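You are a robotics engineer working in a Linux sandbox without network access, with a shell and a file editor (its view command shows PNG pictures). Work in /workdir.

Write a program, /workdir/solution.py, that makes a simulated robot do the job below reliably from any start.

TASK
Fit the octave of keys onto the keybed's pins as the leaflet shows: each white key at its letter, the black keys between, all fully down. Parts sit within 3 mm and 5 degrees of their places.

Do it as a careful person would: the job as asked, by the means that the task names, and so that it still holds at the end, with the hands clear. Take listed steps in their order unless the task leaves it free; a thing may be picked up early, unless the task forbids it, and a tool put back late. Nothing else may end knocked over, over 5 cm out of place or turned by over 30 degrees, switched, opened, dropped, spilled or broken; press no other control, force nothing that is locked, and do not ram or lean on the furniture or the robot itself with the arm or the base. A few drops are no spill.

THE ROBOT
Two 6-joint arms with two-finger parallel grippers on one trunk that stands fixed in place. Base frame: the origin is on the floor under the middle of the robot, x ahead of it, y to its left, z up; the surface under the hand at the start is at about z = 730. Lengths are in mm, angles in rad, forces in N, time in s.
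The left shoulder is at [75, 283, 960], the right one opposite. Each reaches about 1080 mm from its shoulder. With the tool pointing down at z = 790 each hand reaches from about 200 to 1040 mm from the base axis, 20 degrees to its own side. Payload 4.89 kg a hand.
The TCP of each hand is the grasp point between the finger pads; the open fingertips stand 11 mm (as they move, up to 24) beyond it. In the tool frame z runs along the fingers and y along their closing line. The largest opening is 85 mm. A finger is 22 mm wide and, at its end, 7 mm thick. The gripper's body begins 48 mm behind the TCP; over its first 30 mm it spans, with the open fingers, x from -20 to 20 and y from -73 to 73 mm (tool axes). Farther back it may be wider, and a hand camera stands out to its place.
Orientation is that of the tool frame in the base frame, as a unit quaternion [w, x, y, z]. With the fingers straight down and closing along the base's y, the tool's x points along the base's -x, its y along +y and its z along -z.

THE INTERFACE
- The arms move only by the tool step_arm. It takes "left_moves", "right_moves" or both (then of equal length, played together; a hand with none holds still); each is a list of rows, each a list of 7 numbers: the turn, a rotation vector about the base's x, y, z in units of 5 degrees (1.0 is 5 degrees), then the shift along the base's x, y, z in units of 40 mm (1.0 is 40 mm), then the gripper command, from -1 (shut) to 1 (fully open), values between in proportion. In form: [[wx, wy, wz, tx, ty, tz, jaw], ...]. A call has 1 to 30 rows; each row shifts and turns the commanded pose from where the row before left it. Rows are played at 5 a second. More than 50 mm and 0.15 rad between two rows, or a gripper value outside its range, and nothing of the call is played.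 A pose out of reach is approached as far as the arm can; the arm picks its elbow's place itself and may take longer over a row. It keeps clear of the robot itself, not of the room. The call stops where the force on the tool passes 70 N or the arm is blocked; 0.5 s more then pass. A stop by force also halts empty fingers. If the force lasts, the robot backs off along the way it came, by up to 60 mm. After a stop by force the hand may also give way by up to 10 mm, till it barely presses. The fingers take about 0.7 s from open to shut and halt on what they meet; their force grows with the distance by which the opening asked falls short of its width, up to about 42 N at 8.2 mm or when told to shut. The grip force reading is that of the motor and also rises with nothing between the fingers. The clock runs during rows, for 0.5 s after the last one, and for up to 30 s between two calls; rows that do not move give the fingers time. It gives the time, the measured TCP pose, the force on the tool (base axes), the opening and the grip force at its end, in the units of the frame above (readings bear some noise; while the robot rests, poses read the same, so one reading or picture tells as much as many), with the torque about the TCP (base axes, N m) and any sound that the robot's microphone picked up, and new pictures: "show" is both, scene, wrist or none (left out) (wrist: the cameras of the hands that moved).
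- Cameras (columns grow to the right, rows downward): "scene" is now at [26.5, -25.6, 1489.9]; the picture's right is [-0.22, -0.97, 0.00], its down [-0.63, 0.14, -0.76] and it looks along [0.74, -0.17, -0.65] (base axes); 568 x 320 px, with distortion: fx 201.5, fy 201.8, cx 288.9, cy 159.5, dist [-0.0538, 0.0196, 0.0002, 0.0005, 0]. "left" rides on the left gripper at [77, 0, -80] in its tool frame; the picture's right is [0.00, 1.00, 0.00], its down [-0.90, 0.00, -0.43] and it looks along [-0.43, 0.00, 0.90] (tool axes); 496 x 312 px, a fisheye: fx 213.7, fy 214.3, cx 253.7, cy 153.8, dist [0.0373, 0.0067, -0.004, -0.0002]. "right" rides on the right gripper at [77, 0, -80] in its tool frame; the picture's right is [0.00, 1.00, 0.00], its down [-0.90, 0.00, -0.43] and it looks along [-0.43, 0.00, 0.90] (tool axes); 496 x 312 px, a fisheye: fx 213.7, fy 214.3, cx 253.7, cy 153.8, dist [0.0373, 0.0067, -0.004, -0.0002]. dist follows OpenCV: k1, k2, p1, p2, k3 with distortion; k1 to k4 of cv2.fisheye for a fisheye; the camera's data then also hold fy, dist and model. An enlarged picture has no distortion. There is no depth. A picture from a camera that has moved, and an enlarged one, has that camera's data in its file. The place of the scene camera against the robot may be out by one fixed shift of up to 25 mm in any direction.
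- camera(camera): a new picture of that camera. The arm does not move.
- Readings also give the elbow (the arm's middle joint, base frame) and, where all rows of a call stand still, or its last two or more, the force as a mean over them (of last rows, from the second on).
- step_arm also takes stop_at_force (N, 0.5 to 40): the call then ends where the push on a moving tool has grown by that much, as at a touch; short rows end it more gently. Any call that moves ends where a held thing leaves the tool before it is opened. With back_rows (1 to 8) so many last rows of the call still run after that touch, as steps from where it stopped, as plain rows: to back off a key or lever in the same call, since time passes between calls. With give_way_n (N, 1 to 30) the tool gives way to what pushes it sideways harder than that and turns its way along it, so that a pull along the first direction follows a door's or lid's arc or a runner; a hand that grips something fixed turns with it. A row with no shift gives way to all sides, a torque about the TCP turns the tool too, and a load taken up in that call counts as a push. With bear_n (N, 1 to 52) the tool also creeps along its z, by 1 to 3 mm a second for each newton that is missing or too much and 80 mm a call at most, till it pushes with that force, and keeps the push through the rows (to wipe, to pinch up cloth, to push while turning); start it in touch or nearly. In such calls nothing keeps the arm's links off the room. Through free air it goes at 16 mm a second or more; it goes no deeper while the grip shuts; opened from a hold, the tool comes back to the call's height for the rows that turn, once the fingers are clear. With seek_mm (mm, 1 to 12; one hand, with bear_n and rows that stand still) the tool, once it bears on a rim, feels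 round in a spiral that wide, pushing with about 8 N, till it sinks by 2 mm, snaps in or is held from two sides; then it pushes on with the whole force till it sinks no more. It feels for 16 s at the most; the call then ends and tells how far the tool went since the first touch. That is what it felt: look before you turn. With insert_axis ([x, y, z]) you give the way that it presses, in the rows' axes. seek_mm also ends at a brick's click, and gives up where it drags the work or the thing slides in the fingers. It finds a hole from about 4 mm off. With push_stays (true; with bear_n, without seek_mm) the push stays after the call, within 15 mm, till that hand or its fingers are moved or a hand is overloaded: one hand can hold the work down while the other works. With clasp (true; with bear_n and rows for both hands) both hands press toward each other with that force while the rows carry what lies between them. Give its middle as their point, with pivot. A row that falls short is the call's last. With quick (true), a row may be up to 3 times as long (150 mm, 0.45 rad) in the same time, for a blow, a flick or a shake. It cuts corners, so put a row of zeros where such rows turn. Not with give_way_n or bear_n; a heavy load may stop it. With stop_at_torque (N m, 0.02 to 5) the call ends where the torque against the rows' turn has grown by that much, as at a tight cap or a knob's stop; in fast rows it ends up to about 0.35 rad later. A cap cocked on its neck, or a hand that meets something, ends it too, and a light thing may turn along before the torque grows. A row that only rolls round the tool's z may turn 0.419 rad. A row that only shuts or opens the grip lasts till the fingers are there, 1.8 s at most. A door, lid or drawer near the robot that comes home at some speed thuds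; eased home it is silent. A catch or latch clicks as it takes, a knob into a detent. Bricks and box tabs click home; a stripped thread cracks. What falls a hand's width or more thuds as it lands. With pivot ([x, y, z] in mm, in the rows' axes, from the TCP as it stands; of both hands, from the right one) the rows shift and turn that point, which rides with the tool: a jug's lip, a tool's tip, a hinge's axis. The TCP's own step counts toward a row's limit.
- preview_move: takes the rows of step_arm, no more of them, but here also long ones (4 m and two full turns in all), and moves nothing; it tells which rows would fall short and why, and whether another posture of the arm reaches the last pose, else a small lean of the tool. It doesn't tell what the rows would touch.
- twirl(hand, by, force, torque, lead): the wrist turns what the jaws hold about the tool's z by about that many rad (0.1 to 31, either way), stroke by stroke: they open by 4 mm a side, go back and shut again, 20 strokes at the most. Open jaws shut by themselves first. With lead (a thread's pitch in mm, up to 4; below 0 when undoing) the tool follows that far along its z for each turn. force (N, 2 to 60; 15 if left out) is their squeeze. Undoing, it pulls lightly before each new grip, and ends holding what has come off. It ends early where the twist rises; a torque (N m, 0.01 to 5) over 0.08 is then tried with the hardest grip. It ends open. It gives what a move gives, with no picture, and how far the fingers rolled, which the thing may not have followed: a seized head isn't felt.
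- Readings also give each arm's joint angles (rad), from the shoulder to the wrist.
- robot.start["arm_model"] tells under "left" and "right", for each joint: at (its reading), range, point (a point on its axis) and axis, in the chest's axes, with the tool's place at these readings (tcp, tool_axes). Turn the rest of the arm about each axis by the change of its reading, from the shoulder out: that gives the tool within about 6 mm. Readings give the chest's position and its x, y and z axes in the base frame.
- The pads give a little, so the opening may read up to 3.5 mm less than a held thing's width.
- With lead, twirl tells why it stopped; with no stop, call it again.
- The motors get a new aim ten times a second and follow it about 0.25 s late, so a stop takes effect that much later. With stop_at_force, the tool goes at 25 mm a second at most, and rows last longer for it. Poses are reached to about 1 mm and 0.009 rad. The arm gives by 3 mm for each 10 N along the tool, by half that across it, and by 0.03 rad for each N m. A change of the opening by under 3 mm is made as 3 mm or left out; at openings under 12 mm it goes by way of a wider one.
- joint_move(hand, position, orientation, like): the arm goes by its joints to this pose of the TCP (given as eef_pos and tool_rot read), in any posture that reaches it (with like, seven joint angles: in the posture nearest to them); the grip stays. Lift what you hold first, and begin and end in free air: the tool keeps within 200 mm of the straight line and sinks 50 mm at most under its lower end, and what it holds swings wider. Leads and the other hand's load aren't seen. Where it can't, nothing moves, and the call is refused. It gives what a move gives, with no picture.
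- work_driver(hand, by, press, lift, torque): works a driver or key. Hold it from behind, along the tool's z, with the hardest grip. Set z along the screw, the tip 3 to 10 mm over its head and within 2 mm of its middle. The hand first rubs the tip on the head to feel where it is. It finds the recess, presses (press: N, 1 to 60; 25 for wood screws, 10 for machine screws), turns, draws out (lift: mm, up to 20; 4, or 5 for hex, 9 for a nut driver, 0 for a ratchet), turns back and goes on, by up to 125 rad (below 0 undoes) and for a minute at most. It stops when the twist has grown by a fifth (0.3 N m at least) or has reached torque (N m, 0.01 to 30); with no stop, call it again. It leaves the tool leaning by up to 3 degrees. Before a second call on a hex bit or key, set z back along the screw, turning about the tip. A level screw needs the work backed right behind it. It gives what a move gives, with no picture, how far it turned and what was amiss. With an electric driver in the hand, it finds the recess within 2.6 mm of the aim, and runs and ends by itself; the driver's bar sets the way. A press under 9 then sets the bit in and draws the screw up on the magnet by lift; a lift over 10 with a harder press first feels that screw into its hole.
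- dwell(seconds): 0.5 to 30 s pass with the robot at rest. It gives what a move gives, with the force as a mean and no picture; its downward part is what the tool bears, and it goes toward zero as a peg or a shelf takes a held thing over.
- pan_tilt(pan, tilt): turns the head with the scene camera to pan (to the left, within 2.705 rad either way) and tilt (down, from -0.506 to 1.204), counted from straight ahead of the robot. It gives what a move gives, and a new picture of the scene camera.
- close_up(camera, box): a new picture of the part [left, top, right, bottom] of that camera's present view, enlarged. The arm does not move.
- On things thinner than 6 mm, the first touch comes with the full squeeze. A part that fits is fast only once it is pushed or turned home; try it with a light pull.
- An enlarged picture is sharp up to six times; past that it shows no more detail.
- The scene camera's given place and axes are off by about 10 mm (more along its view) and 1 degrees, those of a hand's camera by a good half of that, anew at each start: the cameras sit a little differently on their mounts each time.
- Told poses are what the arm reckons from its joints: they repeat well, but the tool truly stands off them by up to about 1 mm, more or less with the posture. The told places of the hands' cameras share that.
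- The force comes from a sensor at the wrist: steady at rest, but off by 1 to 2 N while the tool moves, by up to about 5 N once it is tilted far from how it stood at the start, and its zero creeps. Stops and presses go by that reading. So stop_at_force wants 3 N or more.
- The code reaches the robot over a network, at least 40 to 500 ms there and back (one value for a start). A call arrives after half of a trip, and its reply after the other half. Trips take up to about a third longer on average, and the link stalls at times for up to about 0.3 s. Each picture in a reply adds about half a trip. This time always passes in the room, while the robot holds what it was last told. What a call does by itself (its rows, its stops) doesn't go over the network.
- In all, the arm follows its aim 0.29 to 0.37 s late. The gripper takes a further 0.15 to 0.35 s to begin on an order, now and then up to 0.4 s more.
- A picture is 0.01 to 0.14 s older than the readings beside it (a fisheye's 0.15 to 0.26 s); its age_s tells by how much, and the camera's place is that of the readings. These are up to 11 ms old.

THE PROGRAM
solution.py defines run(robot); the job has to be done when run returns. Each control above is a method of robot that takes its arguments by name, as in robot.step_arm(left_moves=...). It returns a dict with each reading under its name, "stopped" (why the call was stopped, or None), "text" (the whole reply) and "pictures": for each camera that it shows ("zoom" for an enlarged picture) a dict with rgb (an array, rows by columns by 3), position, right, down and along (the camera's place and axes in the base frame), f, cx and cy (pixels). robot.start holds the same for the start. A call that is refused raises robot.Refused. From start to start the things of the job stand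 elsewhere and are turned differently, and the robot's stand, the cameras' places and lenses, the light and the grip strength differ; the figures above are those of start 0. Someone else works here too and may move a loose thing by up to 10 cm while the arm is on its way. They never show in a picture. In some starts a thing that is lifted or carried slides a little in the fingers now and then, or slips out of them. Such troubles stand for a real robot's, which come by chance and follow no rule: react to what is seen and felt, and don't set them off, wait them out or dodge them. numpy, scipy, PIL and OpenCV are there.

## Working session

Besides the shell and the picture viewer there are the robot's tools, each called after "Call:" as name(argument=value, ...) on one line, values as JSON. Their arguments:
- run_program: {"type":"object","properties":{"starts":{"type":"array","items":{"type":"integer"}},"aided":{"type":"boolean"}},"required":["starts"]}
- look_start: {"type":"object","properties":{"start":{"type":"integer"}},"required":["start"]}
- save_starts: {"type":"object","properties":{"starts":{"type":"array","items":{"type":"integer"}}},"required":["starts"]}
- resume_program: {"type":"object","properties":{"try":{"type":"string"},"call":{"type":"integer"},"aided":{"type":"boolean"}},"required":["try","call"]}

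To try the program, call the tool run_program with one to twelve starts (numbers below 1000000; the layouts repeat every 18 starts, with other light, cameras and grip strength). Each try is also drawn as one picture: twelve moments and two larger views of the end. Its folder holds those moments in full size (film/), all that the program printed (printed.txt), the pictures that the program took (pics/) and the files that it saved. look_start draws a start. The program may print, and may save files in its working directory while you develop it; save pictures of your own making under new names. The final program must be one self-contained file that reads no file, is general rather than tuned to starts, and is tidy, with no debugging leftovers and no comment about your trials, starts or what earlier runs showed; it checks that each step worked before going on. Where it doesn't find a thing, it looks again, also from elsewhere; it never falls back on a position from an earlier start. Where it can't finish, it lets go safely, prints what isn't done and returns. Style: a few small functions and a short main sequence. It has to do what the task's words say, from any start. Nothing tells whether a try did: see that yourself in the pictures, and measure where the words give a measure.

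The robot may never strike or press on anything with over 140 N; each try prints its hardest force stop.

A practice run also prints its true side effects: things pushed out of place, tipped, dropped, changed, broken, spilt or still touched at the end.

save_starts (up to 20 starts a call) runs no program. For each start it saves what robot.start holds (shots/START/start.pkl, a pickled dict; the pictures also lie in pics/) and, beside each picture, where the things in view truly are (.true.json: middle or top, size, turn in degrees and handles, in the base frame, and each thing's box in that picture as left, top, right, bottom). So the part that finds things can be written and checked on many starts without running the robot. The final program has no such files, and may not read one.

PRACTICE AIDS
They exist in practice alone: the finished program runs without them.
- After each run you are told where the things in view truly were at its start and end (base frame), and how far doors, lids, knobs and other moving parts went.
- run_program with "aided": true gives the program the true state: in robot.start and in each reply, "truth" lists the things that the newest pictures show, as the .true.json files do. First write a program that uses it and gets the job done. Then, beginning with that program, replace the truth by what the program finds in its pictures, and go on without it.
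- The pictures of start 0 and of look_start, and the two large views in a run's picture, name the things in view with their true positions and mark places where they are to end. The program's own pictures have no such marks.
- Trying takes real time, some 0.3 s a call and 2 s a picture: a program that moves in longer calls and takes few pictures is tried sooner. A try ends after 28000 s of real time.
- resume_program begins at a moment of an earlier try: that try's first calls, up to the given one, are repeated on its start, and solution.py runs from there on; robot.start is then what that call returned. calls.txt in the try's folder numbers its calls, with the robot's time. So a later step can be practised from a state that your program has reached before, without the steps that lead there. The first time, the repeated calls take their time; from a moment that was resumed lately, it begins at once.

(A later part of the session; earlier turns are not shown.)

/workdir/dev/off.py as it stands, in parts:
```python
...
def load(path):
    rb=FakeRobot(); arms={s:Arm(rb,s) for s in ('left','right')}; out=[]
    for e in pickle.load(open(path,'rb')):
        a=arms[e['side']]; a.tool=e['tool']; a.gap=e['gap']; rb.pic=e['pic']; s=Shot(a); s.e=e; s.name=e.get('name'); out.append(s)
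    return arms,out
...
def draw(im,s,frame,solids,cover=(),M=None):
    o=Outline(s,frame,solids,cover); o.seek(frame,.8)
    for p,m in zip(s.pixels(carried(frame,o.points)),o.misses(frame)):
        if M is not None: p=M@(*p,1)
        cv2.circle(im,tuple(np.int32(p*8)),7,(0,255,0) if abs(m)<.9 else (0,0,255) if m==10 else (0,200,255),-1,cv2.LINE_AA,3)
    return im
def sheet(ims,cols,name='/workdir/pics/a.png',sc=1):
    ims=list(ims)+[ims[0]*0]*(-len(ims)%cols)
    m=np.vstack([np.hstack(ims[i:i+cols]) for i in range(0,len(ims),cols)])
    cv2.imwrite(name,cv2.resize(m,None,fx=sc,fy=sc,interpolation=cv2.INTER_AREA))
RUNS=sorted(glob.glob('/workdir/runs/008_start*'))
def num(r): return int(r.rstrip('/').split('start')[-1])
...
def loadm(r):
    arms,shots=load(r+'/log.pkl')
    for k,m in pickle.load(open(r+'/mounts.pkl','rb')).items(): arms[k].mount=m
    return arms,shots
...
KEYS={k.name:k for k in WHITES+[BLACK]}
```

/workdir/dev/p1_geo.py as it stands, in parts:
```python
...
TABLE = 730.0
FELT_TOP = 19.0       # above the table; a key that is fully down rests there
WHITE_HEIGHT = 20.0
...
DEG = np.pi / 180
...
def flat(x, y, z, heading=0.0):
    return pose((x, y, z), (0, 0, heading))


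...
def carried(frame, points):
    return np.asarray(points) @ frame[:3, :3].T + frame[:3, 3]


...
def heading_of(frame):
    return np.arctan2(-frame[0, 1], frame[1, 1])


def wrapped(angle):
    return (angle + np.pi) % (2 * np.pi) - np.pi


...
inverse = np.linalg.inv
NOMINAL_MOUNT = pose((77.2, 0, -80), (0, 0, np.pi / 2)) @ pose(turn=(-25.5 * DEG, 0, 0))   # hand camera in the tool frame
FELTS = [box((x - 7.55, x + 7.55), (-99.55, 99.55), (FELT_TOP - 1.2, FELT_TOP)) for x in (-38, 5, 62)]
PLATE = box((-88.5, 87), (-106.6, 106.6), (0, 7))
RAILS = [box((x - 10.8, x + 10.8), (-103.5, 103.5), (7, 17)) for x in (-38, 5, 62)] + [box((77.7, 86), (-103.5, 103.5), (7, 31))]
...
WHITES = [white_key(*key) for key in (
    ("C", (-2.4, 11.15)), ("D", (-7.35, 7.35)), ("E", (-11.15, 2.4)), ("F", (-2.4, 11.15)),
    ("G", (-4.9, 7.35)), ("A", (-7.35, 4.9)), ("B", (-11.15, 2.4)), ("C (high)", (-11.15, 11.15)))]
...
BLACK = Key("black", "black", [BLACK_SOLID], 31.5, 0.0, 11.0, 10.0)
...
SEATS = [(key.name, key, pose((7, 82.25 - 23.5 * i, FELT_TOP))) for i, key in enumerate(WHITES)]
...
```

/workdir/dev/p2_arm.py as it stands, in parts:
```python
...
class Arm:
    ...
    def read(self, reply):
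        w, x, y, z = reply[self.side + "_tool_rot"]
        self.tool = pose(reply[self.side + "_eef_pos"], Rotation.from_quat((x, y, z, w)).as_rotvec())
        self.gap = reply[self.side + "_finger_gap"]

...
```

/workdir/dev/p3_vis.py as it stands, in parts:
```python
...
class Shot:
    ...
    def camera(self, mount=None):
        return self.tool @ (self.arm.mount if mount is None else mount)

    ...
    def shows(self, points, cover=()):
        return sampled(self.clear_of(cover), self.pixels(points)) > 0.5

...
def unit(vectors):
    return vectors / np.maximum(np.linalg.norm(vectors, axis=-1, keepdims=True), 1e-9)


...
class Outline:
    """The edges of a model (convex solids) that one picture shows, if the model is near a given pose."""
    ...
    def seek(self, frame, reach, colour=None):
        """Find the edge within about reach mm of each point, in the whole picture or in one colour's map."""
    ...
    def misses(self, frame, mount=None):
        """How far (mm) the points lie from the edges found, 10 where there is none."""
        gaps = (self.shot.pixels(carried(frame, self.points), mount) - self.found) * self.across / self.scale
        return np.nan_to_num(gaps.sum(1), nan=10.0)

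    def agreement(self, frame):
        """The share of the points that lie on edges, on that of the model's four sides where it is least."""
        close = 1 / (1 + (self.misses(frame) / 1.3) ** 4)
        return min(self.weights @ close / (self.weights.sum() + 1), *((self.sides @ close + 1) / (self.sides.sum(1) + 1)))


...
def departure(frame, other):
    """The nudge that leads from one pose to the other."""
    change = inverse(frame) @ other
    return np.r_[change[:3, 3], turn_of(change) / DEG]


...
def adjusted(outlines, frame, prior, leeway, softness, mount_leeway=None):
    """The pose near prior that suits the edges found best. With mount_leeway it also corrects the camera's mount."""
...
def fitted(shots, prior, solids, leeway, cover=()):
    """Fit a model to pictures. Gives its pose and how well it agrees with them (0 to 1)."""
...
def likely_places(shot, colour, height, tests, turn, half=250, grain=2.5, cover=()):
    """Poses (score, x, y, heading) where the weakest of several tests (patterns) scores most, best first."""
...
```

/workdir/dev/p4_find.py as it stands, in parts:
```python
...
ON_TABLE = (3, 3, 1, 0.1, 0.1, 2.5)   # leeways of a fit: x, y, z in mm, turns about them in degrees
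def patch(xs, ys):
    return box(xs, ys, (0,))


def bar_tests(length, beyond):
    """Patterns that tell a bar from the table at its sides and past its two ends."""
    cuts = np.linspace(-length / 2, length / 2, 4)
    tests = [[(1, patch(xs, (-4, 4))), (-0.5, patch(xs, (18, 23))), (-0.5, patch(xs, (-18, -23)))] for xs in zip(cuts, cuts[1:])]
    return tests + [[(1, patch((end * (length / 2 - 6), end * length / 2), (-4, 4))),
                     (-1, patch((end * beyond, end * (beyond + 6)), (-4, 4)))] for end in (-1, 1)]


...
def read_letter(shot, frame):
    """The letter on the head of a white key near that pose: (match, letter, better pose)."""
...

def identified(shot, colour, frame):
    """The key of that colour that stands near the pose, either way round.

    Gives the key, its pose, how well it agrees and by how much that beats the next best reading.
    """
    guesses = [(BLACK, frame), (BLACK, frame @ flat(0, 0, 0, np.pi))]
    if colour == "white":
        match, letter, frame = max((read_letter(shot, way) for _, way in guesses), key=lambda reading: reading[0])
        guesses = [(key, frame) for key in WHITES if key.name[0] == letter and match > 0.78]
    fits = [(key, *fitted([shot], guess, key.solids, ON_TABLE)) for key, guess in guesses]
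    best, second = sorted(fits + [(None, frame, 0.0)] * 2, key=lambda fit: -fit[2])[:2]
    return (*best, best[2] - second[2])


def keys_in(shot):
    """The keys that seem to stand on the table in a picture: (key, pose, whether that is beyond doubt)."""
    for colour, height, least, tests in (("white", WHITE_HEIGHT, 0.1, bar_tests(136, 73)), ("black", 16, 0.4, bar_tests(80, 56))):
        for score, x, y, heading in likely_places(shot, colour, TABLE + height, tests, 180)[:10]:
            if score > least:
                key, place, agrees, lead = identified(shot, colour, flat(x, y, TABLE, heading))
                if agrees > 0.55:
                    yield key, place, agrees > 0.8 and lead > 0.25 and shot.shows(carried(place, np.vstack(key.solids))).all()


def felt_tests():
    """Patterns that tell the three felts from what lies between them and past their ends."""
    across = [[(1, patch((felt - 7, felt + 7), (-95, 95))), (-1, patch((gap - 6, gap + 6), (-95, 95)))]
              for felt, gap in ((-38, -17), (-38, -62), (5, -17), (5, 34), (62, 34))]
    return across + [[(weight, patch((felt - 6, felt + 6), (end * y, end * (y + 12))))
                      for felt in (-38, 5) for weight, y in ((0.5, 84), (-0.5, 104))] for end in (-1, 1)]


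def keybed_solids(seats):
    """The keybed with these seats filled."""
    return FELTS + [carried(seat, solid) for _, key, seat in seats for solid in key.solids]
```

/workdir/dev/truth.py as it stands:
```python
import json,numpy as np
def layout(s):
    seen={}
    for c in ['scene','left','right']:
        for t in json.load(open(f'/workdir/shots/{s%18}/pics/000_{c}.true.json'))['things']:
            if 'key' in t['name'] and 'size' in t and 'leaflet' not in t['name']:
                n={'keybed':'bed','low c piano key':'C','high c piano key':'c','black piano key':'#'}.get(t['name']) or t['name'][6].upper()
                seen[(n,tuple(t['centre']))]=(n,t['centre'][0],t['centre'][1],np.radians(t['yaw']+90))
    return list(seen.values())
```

```bash
cd /workdir; export OMP_NUM_THREADS=1; cat > dev/t17.py <<'E'
exec(open('/workdir/dev/off.py').read())
def felts_in(shot):
    score,x,y,h=likely_places(shot,'red',TABLE+FELT_TOP,felt_tests(),360,half=180,grain=3)[0]
    bed=flat(x,y,TABLE,h)
    for lee in ((5,5,12,1,1,2),(3,3,6,1,1,1)):
        bed,_=fitted([shot],bed,FELTS+[PLATE],lee,[carried(bed,c) for c in RAILS])
    o=Outline(shot,bed,FELTS,[carried(bed,c) for c in RAILS]); o.seek(bed,1.5,'red')
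    return bed,o
def cali(cal):
    beds,outs=zip(*map(felts_in,cal)); qs=[o.agreement(b) for o,b in zip(outs,beds)]; f=beds[-1]
    f=prior=flat(*f[:2,3],TABLE,heading_of(f))
    for soft in (30,3,1):
        f=adjusted(outs,f,prior,(30,30,.3,.1,.1,10),soft,(10,10,15,1,1,1))
    return f,np.array([o.agreement(f) for o in outs])
if sys.argv[1] in '01':
  for r in RUNS[int(sys.argv[1])::2]:
    arms,shots=load(r+'/log.pkl'); L=layout(num(r)); bed=[l for l in L if l[0]=='bed'][0]; old=pickle.load(open(r+'/mounts.pkl','rb')); true=flat(*bed[1:3],TABLE,bed[3])
    for side in arms:
        f,q=cali([s for s in shots if s.name=='cal' and s.arm.side==side])
        print(num(r),side[0],departure(true,f)[[0,1,5]],'vs old',departure(old[side],arms[side].mount),q)
else:
  for r in sys.argv[1:]:
    arms,shots=load(r+'/log.pkl'); first=next(i for i,s in enumerate(shots) if not np.allclose(s.e['mount'],NOMINAL_MOUNT)) if 0 else 1
    beds={}
    for side,cal in (('left',shots[1:5]),('right',shots[5:9])):
        assert all(s.arm.side==side for s in cal)
        beds[side],q=cali(cal); print(r,side,q)
    for s in shots:
        e=s.e
        if s.name!='seat': continue
        k=KEYS[e['key']]; out=[]; new=s.arm.mount
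        for m,ref in ((e['mount'],beds[s.arm.side]),(new,beds[s.arm.side])):
            s.arm.mount=m
            h,q=fitted([s],e['prior'],k.solids,(3,.5,1,.2,.7,.4))
            b,qb=fitted([s],ref,FELTS+[PLATE]+keybed_solids(SEATS[:e['filled']])[3:],(2,2,.5,.1,.1,.7),[carried(h,x) for x in k.solids]+[carried(ref,c) for c in RAILS])
            out.append('bed %s q%.2f key %s q%.2f'%(departure(ref,b)[[0,1,2,5]],qb,departure(e['prior'],h)[[0,1,2]],q))
        print('   ',s.arm.side[0],' | '.join(out))
E
python3 dev/t17.py 0 > /tmp/a.txt & python3 dev/t17.py 1 > /tmp/b.txt; wait; cat /tmp/a.txt /tmp/b.txt; python3 dev/t17.py runs/010_start{0,1,5}
```

```text
19 l [-0.25  0.35  0.22] vs old [-0.38 -0.68 -0.38 -0.2   0.12 -0.2 ] [0.99 0.88 0.99 0.95]
19 r [-0.21  0.17 -0.18] vs old [-0.06 -1.12 -0.13 -0.26  0.03 -0.04] [0.98 0.93 0.99 0.95]
21 l [ 0.01 -0.31 -0.19] vs old [-0.25  0.31 -0.75 -0.01  0.07 -0.  ] [0.99 0.96 0.99 0.99]
21 r [-0.53 -0.12  0.1 ] vs old [ 0.36 -0.26 -0.29 -0.09 -0.1   0.03] [0.99 0.86 0.99 0.97]
24 l [-0.3   0.22  0.1 ] vs old [ 0.25  0.16 -0.37  0.02 -0.07  0.12] [0.98 0.96 0.98 0.99]
24 r [-0.02 -0.32  0.4 ] vs old [-0.21 -0.04 -0.44 -0.03  0.06 -0.07] [0.99 0.99 0.99 0.99]
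26 l [ 0.72 -0.9  -0.45] vs old [-0.31 -1.65 -0.13 -0.37  0.06  0.02] [0.99 0.75 0.93 0.87]
26 r [-0.03 -0.65  0.28] vs old [ 0.01 -0.54 -0.39 -0.16  0.02 -0.14] [0.99 0.97 0.99 0.93]
30 l [ 0.65  0.52 -0.08] vs old [-0.05  0.05 -0.76 -0.07  0.03 -0.03] [0.98 0.85 0.98 0.97]
30 r [ 0.36  0.91 -0.38] vs old [ 0.12  0.08 -0.71 -0.08 -0.04 -0.04] [0.92 0.87 0.98 0.98]
34 l [ 0.37 -0.7  -0.07] vs old [-0.38 -0.62 -0.51 -0.18  0.09 -0.01] [0.99 0.85 0.94 0.91]
34 r [-0.19 -0.41  0.01] vs old [ 0.07 -1.21  0.33 -0.21 -0.03  0.08] [0.99 0.92 0.99 0.94]
20 l [-0.49  0.02  0.35] vs old [-0.85 -1.67 -0.39 -0.41  0.33 -0.7 ] [0.99 0.62 0.94 0.92]
20 r [0.68 0.01 0.27] vs old [-0.05 -0.68 -0.1  -0.16  0.01  0.05] [0.99 0.96 0.98 0.96]
22 l [ 0.16 -0.29  0.57] vs old [-0.14 -0.78  0.05 -0.16  0.03  0.01] [0.99 0.96 0.99 0.94]
22 r [ 1.29 -1.28  0.2 ] vs old [-0.66  0.01 -0.57 -0.26  0.03  0.48] [0.97 0.5  0.94 0.95]
25 l [-0.62 -0.67  0.26] vs old [-0.17 -1.02 -0.04 -0.22 -0.    0.2 ] [0.99 0.94 0.99 0.97]
25 r [ 0.25  0.14 -0.07] vs old [ 0.08 -0.4  -0.28 -0.1  -0.04 -0.06] [0.99 0.98 0.99 0.96]
29 l [ 0.01  0.08 -0.63] vs old [ 0.21 -0.46  0.21 -0.07 -0.05  0.08] [0.99 0.99 0.99 0.98]
29 r [ 0.63 -0.05 -0.19] vs old [ 0.22  0.4  -0.93 -0.01 -0.08  0.19] [0.97 0.97 0.99 0.95]
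31 l [0.66 0.49 0.74] vs old [-0.43 -2.15 -0.14 -0.5   0.16 -0.3 ] [0.98 0.52 0.95 0.82]
31 r [0.35 0.2  0.43] vs old [ 0.06 -1.36 -0.17 -0.32 -0.05  0.22] [0.98 0.66 0.99 0.9 ]
35 l [-0.53 -0.28  0.32] vs old [ 0.29 -0.62  0.09 -0.09 -0.05 -0.02] [0.99 0.99 0.99 0.97]
35 r [-0.26 -0.19  0.24] vs old [-0.07  0.41 -1.22 -0.05  0.    0.12] [0.96 0.97 0.98 0.95]
runs/010_start0 left [0.98 0.73 0.99 0.9 ]
runs/010_start0 right [0.89 0.57 0.98 0.94]
    l bed [-0.23  0.13  0.24 -0.04] q0.87 key [ 0.5   0.03 -0.37] q0.95 | bed [-0.45  0.02  0.6  -0.07] q0.89 key [-0.01  0.08 -0.06] q0.95
    l bed [ 0.23 -0.09  0.58  0.05] q0.90 key [ 0.22 -0.41 -0.25] q0.92 | bed [ 0.01 -0.15  0.86  0.06] q0.93 key [-0.3  -0.37  0.05] q0.93
    l bed [ 0.32 -0.74  0.66 -0.04] q0.92 key [ 0.78  0.06 -0.17] q0.94 | bed [ 0.03 -0.77  0.82 -0.07] q0.96 key [0.26 0.11 0.14] q0.94
    r bed [ 0.5  -0.22  0.22  0.03] q0.93 key [-0.38  0.   -1.73] q0.83 | bed [ 0.11  0.    0.69 -0.13] q0.92 key [-0.77  0.37 -1.45] q0.80
    l bed [ 0.79 -0.22  0.53 -0.03] q0.93 key [ 0.48 -0.19 -0.28] q0.91 | bed [ 0.51 -0.19  0.69  0.04] q0.94 key [-0.03 -0.14  0.03] q0.92
runs/010_start1 left [0.99 0.61 0.95 0.89]
runs/010_start1 right [0.99 0.82 0.99 0.89]
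    l bed [ 1.31  0.26 -0.05  0.29] q0.83 key [1.32 0.47 0.07] q0.97 | bed [ 0.83  0.08 -0.12  0.15] q0.84 key [0.67 0.12 0.42] q0.96
    l bed [0.93 0.3  0.65 0.11] q0.66 key [ 0.43  0.26 -0.06] q0.97 | bed [0.55 0.22 0.21 0.05] q0.45 key [-0.19 -0.15  0.23] q0.97
runs/010_start5 left [0.99 0.92 0.99 0.96]
runs/010_start5 right [0.94 0.53 0.98 0.85]
    l bed [-0.01  0.04  0.3  -0.19] q0.86 key [ 2.22 -0.04 -0.07] q0.97 | bed [-0.33 -0.04  0.3  -0.24] q0.88 key [ 1.75 -0.2   0.04] q0.97
    l bed [0.5  0.01 0.33 0.12] q0.89 key [ 0.94  0.26 -0.34] q0.95 | bed [ 0.13 -0.06  0.33  0.  ] q0.88 key [ 0.51  0.11 -0.22] q0.95
    l bed [ 0.18 -0.3   0.35  0.18] q0.90 key [ 0.39  0.3  -0.15] q0.97 | bed [-0.11 -0.32  0.26  0.11] q0.89 key [-0.05  0.15 -0.01] q0.97
    r bed [ 0.21 -0.4   0.55  0.02] q0.89 key [ 3.39 -0.73  0.33] q0.91 | bed [-0.23 -0.29  0.6  -0.  ] q0.91 key [ 2.61 -0.46  0.5 ] q0.89
    l bed [ 0.2  -0.1  -0.1   0.22] q0.91 key [ 0.95 -0.04 -0.1 ] q0.90 | bed [-0.03 -0.06 -0.17  0.18] q0.90 key [ 0.55 -0.19  0.02] q0.90
    r bed [ 0.64 -0.24  0.45  0.12] q0.94 key [-0.07  0.33  0.24] q0.93 | bed [0.24 0.08 0.27 0.2 ] q0.93 key [-0.83  0.66  0.46] q0.89
    r bed [ 0.88 -0.27  0.89  0.07] q0.93 key [ 1.75 -0.25  0.11] q0.93 | bed [0.44 0.08 0.64 0.13] q0.92 key [ 0.94 -0.01  0.45] q0.88
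    l bed [ 0.21 -0.06 -0.17  0.12] q0.93 key [0.93 0.06 0.09] q0.92 | bed [ 0.01 -0.13 -0.07  0.07] q0.89 key [ 0.5  -0.06  0.18] q0.92
    l bed [0.24 0.25 0.13 0.06] q0.95 key [-1.3  -0.59 -0.08] q0.98 | bed [-0.14  0.24  0.07 -0.06] q0.95 key [-1.14 -0.73 -0.11] q0.97
    l bed [ 0.62 -0.09 -0.18  0.45] q0.94 key [-0.49 -0.23  0.02] q0.98 | bed [ 0.24 -0.13 -0.27  0.3 ] q0.94 key [-0.78 -0.37  0.18] q0.98
    l bed [ 0.31  0.13 -0.14  0.13] q0.96 key [ 0.15 -0.21  0.05] q0.97 | bed [ 0.01  0.11 -0.13  0.  ] q0.95 key [-0.29 -0.35  0.17] q0.97
    r bed [ 0.58 -0.28  0.11  0.06] q0.88 key [-2.24  0.21  0.21] q0.96 | bed [ 0.26 -0.07 -0.11  0.09] q0.89 key [-2.33  0.46  0.19] q0.92
    r bed [ 0.27 -0.19  0.72  0.13] q0.87 key [-0.22 -0.26  0.17] q0.97 | bed [0.04 0.03 0.47 0.11] q0.86 key [-0.32  0.03  0.2 ] q0.95
    r bed [ 0.25  0.09  0.8  -0.03] q0.89 key [ 5.85 -0.03  0.44] q0.97 | bed [-0.01  0.31  0.53 -0.04] q0.89 key [4.94 0.24 0.62] q0.93
```

```bash
cd /workdir; export OMP_NUM_THREADS=1; python3 - <<'E'
p='dev/p4_find.py'; s=open(p).read()
a=s.index('def identified'); 
s=s[:a]+'''def identified(shot, colour, frame):
    """The key of that colour that stands near the pose, either way round.

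    Gives the key, its pose, how well it agrees and by how much that beats the next best reading.
    """
    guesses = [(BLACK, frame), (BLACK, frame @ flat(0, 0, 0, np.pi))]
    if colour == "white":
        match, letter, frame = max((read_letter(shot, way) for _, way in guesses), key=lambda reading: reading[0])
        guesses = [(key, frame) for key in WHITES if key.name[0] == letter and match > 0.78]
    fits = [(key, *fitted([shot], guess, key.solids, ON_TABLE)) for key, guess in guesses]
    best, second = sorted(fits + [(None, frame, 0.0)] * 2, key=lambda fit: -fit[2])[:2]
    return (*best, best[2] - second[2])


def keys_in(shot):
    """The keys that seem to stand on the table in a picture: (key, pose, whether that is beyond doubt)."""
    for colour, height, least, tests in (("white", WHITE_HEIGHT, 0.1, bar_tests(136, 73)), ("black", 16, 0.4, bar_tests(80, 56))):
        for score, x, y, heading in likely_places(shot, colour, TABLE + height, tests, 180)[:10]:
            if score > least:
                key, place, agrees, lead = identified(shot, colour, flat(x, y, TABLE, heading))
                if agrees > 0.5:
                    side_on = abs(unit((inverse(place) @ shot.camera())[:3, 3])[1]) > 0.2   # shows a black key's sloping front
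                    whole = shot.shows(carried(place, np.vstack(key.solids))).all()
                    yield key, place, agrees > 0.7 and lead > 0.2 and whole and (side_on or key is not BLACK), agrees, lead, score


def felt_tests():
    """Patterns that tell the three felts from what lies between them and past their ends."""
    across = [[(1, patch((felt - 7, felt + 7), (-95, 95))), (-1, patch((gap - 6, gap + 6), (-95, 95)))]
              for felt, gap in ((-38, -17), (-38, -62), (5, -17), (5, 34), (62, 34))]
    return across + [[(weight, patch((felt - 6, felt + 6), (end * y, end * (y + 12))))
                      for felt in (-38, 5) for weight, y in ((0.5, 84), (-0.5, 104))] for end in (-1, 1)]
'''
open(p,'w').write(s)
E
mv dev/p5_job.py dev/old/p5_job_v1.py
cat > dev/t6.py <<'E'
exec(open('/workdir/dev/off.py').read())
nm=lambda k:'#' if k is BLACK else k.name if len(k.name)==1 else 'c'
for r in RUNS[int(sys.argv[1])::2]:
    arms,shots=loadm(r); L=[l for l in layout(num(r)) if l[0]!='bed']
    hits={i:'' for i in range(len(L))}; false=[]; t=time.time()
    for j,s in enumerate([s for s in shots if s.name=='survey']):
        for k,f,sure,*more in keys_in(s):
            d=[np.hypot(l[1]-f[0,3],l[2]-f[1,3]) for l in L]; i=int(np.argmin(d)); dh=wrapped(heading_of(f)-L[i][3])/DEG
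            if d[i]<6 and nm(k)==L[i][0] and abs(dh)<6: hits[i]+='S' if sure else '.'
            elif d[i]<6 and not sure: hits[i]+='?'
            else: false.append('%d:%s %s %s (%.0f,%.0f) near %s d%.0f dh%.0f'%(j,nm(k),'SURE' if sure else '',np.array(more),f[0,3],f[1,3],L[i][0],d[i],dh))
    print(num(r),len(L),'%.0fs'%(time.time()-t),' '.join(L[i][0]+':'+h for i,h in hits.items()))
    for f in false: print('      ',f)
E
python3 dev/t6.py 0 > /tmp/a.txt & python3 dev/t6.py 1 > /tmp/b.txt; wait; cat /tmp/a.txt /tmp/b.txt
```

```text
19 13 18s C:S... D:.SSS. E:SSSS F:SSSS G:SS.S A:.SS B:SSSS c:SSSS. #:S #:..S #:..? #:S..S #:..S
       0:#  [0.57 0.1  0.41] (853,127) near E d117 dh-71
       4:#  [0.59 0.02 0.49] (1046,586) near # d253 dh-144
       6:#  [0.59 0.14 0.43] (867,21) near B d150 dh83
       6:#  [0.61 0.22 0.42] (866,38) near B d161 dh-98
       8:#  [0.58 0.2  0.94] (798,-414) near F d125 dh167
       8:#  [0.53 0.17 0.69] (889,-123) near # d18 dh10
       8:#  [0.64 0.02 0.49] (847,-174) near # d15 dh-0
       9:#  [0.53 0.16 0.57] (877,22) near # d152 dh-77
       11:#  [0.54 0.03 0.56] (758,-525) near F d238 dh69
       11:#  [0.54 0.12 0.42] (759,-493) near F d207 dh-98
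       11:#  [0.58 0.09 0.4 ] (804,-533) near F d245 dh105
21 13 17s C:.SS D:SSS.S E:SSSS. F:SS G:SSSS A:SSS. B:S.S.. c:S.SS. #:S.. #:.SS #:S.. #:..S #:S.S
       0:#  [0.64 0.34 0.45] (824,141) near E d97 dh105
       0:#  [0.68 0.04 0.42] (827,35) near # d130 dh-91
       3:#  [0.53 0.04 0.55] (828,154) near E d88 dh-88
       3:#  [0.65 0.18 0.41] (933,513) near # d170 dh70
       4:#  [0.6  0.08 0.57] (747,675) near G d278 dh40
       4:#  [0.67 0.22 0.55] (755,645) near G d247 dh158
       4:#  [0.66 0.03 0.55] (794,638) near G d241 dh-161
       4:#  [0.73 0.05 0.52] (829,681) near G d290 dh-101
       4:#  [0.64 0.02 0.51] (821,642) near G d250 dh-155
       4:#  [0.59 0.07 0.47] (750,349) near D d32 dh180
       4:#  [0.59 0.03 0.44] (1046,582) near # d265 dh-172
       5:#  [0.58 0.22 0.74] (808,723) near G d328 dh179
       5:#  [0.51 0.07 0.58] (718,689) near G d295 dh-78
       5:#  [0.57 0.09 0.51] (745,648) near G d251 dh168
       5:#  [0.57 0.03 0.5 ] (759,641) near G d243 dh167
       5:#  [0.56 0.01 0.48] (767,683) near G d285 dh87
       5:#  [0.6  0.04 0.41] (823,681) near G d289 dh-106
24 13 19s C:SS..S D:SSSSS E:SSSS F:SSS G:SSS A:SSS. B:.SSS c:S.SSS #:S.S #:.SS #:SS #:SSS #:..S
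       3:#  [0.8  0.04 0.68] (902,266) near # d6 dh180
       4:#  [0.65 0.13 0.7 ] (790,643) near G d254 dh-173
       4:#  [0.51 0.22 0.47] (926,304) near # d38 dh67
       4:#  [0.65 0.04 0.44] (750,349) near D d27 dh1
       5:#  [0.54 0.1  0.84] (826,656) near G d263 dh-132
       5:#  [0.51 0.03 0.56] (743,656) near G d277 dh-138
       5:#  [0.57 0.11 0.52] (759,670) near G d286 dh30
       5:#  [0.55 0.09 0.47] (755,639) near G d257 dh173
       5:#  [0.59 0.24 0.41] (825,675) near G d282 dh-1
       8:#  [0.51 0.21 0.65] (888,-111) near # d16 dh4
       10:#  [0.5  0.15 0.41] (768,-214) near A d30 dh0
26 13 19s C:.... D:SSSS. E:SSSS F:SS.. G:SSSS A:SSSSS B:SSS c:SSS #:... #:. #:S.. #:S.S #:..
       0:#  [0.52 0.17 0.42] (852,21) near # d148 dh-109
       3:#  [0.52 0.05 0.7 ] (938,282) near # d8 dh-180
       4:#  [0.66 0.17 0.67] (804,689) near G d297 dh-171
       4:#  [0.5  0.04 0.58] (750,677) near G d279 dh43
       4:#  [0.57 0.05 0.54] (755,641) near G d243 dh165
       4:#  [0.56 0.06 0.53] (800,638) near G d246 dh-157
       4:#  [0.61 0.04 0.52] (833,683) near G d298 dh81
       4:#  [0.53 0.12 0.52] (771,637) near G d240 dh169
       5:#  [0.54 0.13 0.49] (746,653) near G d255 dh163
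       5:#  [0.51 0.07 0.47] (768,683) near G d285 dh92
       6:#  [0.57 0.08 0.48] (857,16) near # d141 dh70
       6:#  [0.52 0.1  0.41] (742,117) near E d129 dh-86
       8:#  [0.61 0.11 0.94] (800,-412) near F d131 dh-172
       8:#  [0.5  0.17 0.66] (772,-410) near F d139 dh165
       9:#  [0.52 0.26 0.73] (858,12) near # d138 dh80
       9:#  [0.53 0.08 0.45] (920,-108) near # d13 dh0
       10:#  [0.52 0.12 0.5 ] (854,-295) near F d23 dh-180
       11:#  [0.53 0.04 0.53] (802,-569) near F d286 dh-176
       11:#  [0.53 0.25 0.53] (754,-527) near F d255 dh-100
       11:#  [0.52 0.08 0.43] (814,-539) near F d255 dh-46
30 13 20s C:S.SS. D:..SS.. E:.SSS F:SS. G:SSSS A:SSSSS B:S.SS c:S.SS #:SS.. #:SS #:SS #:.S.S #:.
       2:#  [0.52 0.27 0.82] (887,320) near # d8 dh179
       2:#  [0.6  0.1  0.52] (890,378) near # d16 dh177
       3:#  [0.67 0.08 0.64] (913,377) near # d7 dh179
       3:#  [0.58 0.15 0.51] (856,238) near # d88 dh-89
       3:#  [0.61 0.   0.46] (936,620) near G d154 dh84
       4:#  [0.61 0.07 0.62] (754,772) near G d280 dh-143
       4:#  [0.62 0.12 0.57] (787,779) near G d279 dh5
       4:#  [0.63 0.04 0.57] (756,745) near G d254 dh-21
       4:#  [0.57 0.   0.51] (802,739) near G d238 dh15
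       4:#  [0.5 0.1 0.5] (858,385) near # d49 dh-28
       5:#  [0.56 0.18 0.93] (807,824) near G d322 dh171
       5:#  [0.58 0.2  0.71] (827,823) near G d319 dh-17
       5:#  [0.58 0.05 0.53] (763,737) near G d244 dh-14
       5:#  [0.64 0.13 0.52] (716,782) near G d302 dh-81
       5:#  [0.62 0.01 0.45] (757,782) near G d288 dh80
34 13 19s C:.SS.S D:SSS E:S.S F:SS G:SS A:SSS B:SS c:SS. #:S.S #:SSS #:..SS #:SSSS #:..S
       1:#  [0.75 0.01 0.52] (842,223) near # d9 dh-179
       2:#  [0.71 0.09 0.5 ] (886,362) near # d11 dh180
       3:#  [0.5  0.13 0.43] (934,515) near # d154 dh-111
       4:#  [0.58 0.38 0.6 ] (756,646) near G d281 dh141
       4:#  [0.58 0.2  0.56] (801,680) near # d329 dh166
       5:#  [0.53 0.17 0.61] (831,688) near # d330 dh-127
       5:#  [0.53 0.04 0.53] (882,369) near # d15 dh-0
       5:#  [0.51 0.25 0.48] (713,675) near G d295 dh-112
       5:#  [0.63 0.23 0.47] (667,409) near G d28 dh180
20 13 18s C:SSS D:SSS E:SS F:SSSS G:S. A:SSSS B:SS c:.SS. #:S.SS #:..S #:.... #:SS. #:...
       4:#  [0.53 0.01 0.51] (806,634) near G d271 dh-155
       4:#  [0.5  0.09 0.5 ] (822,642) near G d285 dh-148
       4:#  [0.62 0.43 0.42] (729,393) near G d27 dh0
       5:#  [0.58 0.16 0.52] (831,687) near G d329 dh-100
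       7:#  [0.51 0.09 0.73] (881,-113) near # d12 dh177
       8:#  [0.54 0.15 0.77] (880,-116) near # d13 dh-177
       8:#  [0.62 0.04 0.64] (801,-412) near F d134 dh-174
       9:#  [0.52 0.04 0.61] (919,25) near # d144 dh101
       9:#  [0.54 0.05 0.54] (865,-411) near F d129 dh162
       9:#  [0.57 0.01 0.47] (812,-5) near B d127 dh-77
       11:#  [0.62 0.09 0.52] (760,-531) near F d260 dh81
       11:#  [0.58 0.04 0.41] (772,-577) near F d301 dh157
22 13 16s C:SSSS D:SSS E:SS F:SSSS G:SS A:.S. B:SSS c:S.SS #:S. #:... #:SS.. #:...S #:.
       2:#  [0.55 0.23 0.72] (882,235) near # d14 dh-2
       4:#  [0.58 0.09 0.62] (1051,582) near # d240 dh-130
       4:#  [0.51 0.23 0.55] (790,638) near G d240 dh172
       5:#  [0.56 0.3  0.5 ] (758,643) near G d235 dh169
       9:#  [0.52 0.   0.46] (831,2) near # d108 dh91
       10:#  [0.57 0.24 0.53] (924,-184) near # d19 dh-166
       11:#  [0.51 0.06 0.43] (757,-491) near F d207 dh73
25 13 18s C:SSSS D:S. E:SSSS. F:S.SS G:SSSS A:SSSS B:SSSS c:SSSS #:. #:S.. #:SS. #:.SSS #:SS.
       0:#  [0.55 0.04 0.48] (868,142) near # d101 dh105
       0:#  [0.6  0.08 0.42] (864,35) near # d94 dh4
       0:#  [0.5  0.21 0.4 ] (868,27) near # d86 dh-177
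       3:#  [0.57 0.06 0.59] (877,139) near # d100 dh-90
       3:#  [0.53 0.01 0.45] (931,518) near G d208 dh75
       4:#  [0.56 0.04 0.58] (1049,577) near # d271 dh-179
       4:#  [0.53 0.17 0.55] (800,679) near G d277 dh180
       4:#  [0.54 0.08 0.54] (794,637) near G d234 dh-166
       4:#  [0.52 0.05 0.5 ] (814,641) near G d242 dh17
       4:#  [0.54 0.07 0.48] (780,411) near G d25 dh178
       5:#  [0.55 0.13 0.62] (925,556) near G d226 dh-80
       5:#  [0.61 0.15 0.56] (924,511) near G d197 dh77
       5:#  [0.58 0.1  0.51] (749,641) near G d236 dh166
       5:#  [0.61 0.19 0.48] (763,670) near G d264 dh-158
       5:#  [0.51 0.04 0.48] (758,694) near G d288 dh-94
       5:#  [0.54 0.08 0.47] (716,679) near G d276 dh-79
       6:#  [0.57 0.05 0.42] (872,38) near # d92 dh5
       9:#  [0.71 0.2  0.61] (871,30) near # d86 dh16
       11:#  [0.73 0.02 0.48] (892,-189) near # d19 dh-2
29 13 18s C:SSS D:SS.S E:SSSS. F:SSS G:SS A:SSSS. B:.SSS c:SS #:S #:SSS. #:SS. #:...S #:.S.
       0:#  [0.52 0.26 0.43] (816,133) near E d114 dh157
       4:#  [0.58 0.03 0.72] (968,351) near # d15 dh-4
       5:#  [0.51 0.11 0.87] (840,713) near G d360 dh54
       6:#  [0.53 0.03 0.47] (777,-163) near C d29 dh-178
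       8:#  [0.54 0.18 0.47] (772,-398) near F d136 dh-179
       8:#  [0.51 0.03 0.46] (823,-402) near F d161 dh28
       11:#  [0.56 0.07 0.51] (754,-532) near F d265 dh97
31 13 19s C:S.... D:.SSS E:S.SSS F:SS.S G:S.SS A:SSS.. B:S.SS c:..S #:S.S #:.S #:S.. #:S.SS #:.
       2:#  [0.66 0.08 0.7 ] (884,321) near # d11 dh180
       4:#  [0.52 0.36 0.7 ] (1043,589) near G d270 dh17
       6:#  [0.51 0.03 0.44] (899,23) near # d115 dh82
       8:#  [0.56 0.03 0.59] (786,-406) near F d151 dh-159
       8:#  [0.53 0.07 0.53] (801,-403) near F d146 dh-159
       11:#  [0.53 0.13 0.51] (798,-560) near F d303 dh18
       11:#  [0.57 0.02 0.43] (807,-518) near F d260 dh129
       11:#  [0.53 0.   0.41] (762,-494) near F d241 dh-67
35 13 20s C:SS.S D:.SSS. E:SSSS F:SS G:SSSS A:SSSS. B:S.SS c:SSS #:S #:. #:.S. #:SS?? #:S.S
       0:#  [0.55 0.09 0.42] (829,113) near B d119 dh37
       1:#  [0.59 0.11 0.62] (747,79) near B d67 dh24
       4:#  [0.63 0.3  0.71] (975,451) near # d13 dh-1
       4:#  [0.58 0.06 0.64] (756,739) near G d264 dh161
       4:#  [0.5  0.02 0.51] (796,737) near G d253 dh-161
       4:#  [0.51 0.19 0.48] (819,742) near G d256 dh-148
       5:#  [0.52 0.05 0.65] (821,806) near G d320 dh169
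       5:#  [0.58 0.12 0.49] (712,770) near G d309 dh91
       5:#  [0.5  0.27 0.43] (757,784) near G d307 dh80
```

```bash
cd /workdir; export OMP_NUM_THREADS=1; cat > dev/t18.py <<'E'
import sys; sys.argv=['x','none']; src=open('/workdir/dev/t17.py').read(); exec(src[:src.index("if sys.argv[1] in")])
def keybed_solids(seats): return FELTS+[PLATE]+[carried(seat, solid) for _, key, seat in seats for solid in key.solids]
arms,shots=load('runs/010_start1/log.pkl'); ref,q=cali(shots[1:5]); ims=[]
for s in (shots[16],shots[18]):
    e=s.e; k=KEYS[e['key']]; h,q=fitted([s],e['prior'],k.solids,(3,.5,1,.2,.7,.4)); cov=[carried(h,x) for x in k.solids]+[carried(ref,c) for c in RAILS]; m=keybed_solids(SEATS[:e['filled']])
    b,qb=fitted([s],ref,m,(2,2,.5,.1,.1,.7),cov); o=Outline(s,b,m,cov); o.seek(b,.8); close=1/(1+(o.misses(b)/1.3)**4)
    print(departure(ref,b),qb,o.sides.sum(1),o.sides@close, o.weights@close/o.weights.sum())
    ims.append(draw(bgr(s),s,b,m,cov))
sheet(ims,2,sc=1.5)
E
python3 dev/t18.py
```

```text
[ 0.83  0.08 -0.12  0.02  0.03  0.15] 0.8360361053159324 [43.  22.2 24.   1. ] [41.03 20.74 19.9   0.  ] 0.9054447426542053
[0.55 0.22 0.21 0.03 0.02 0.05] 0.4484752053357207 [41.   45.41 40.   16.8 ] [38.77 40.74 33.91  6.85] 0.8398227743744411
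```

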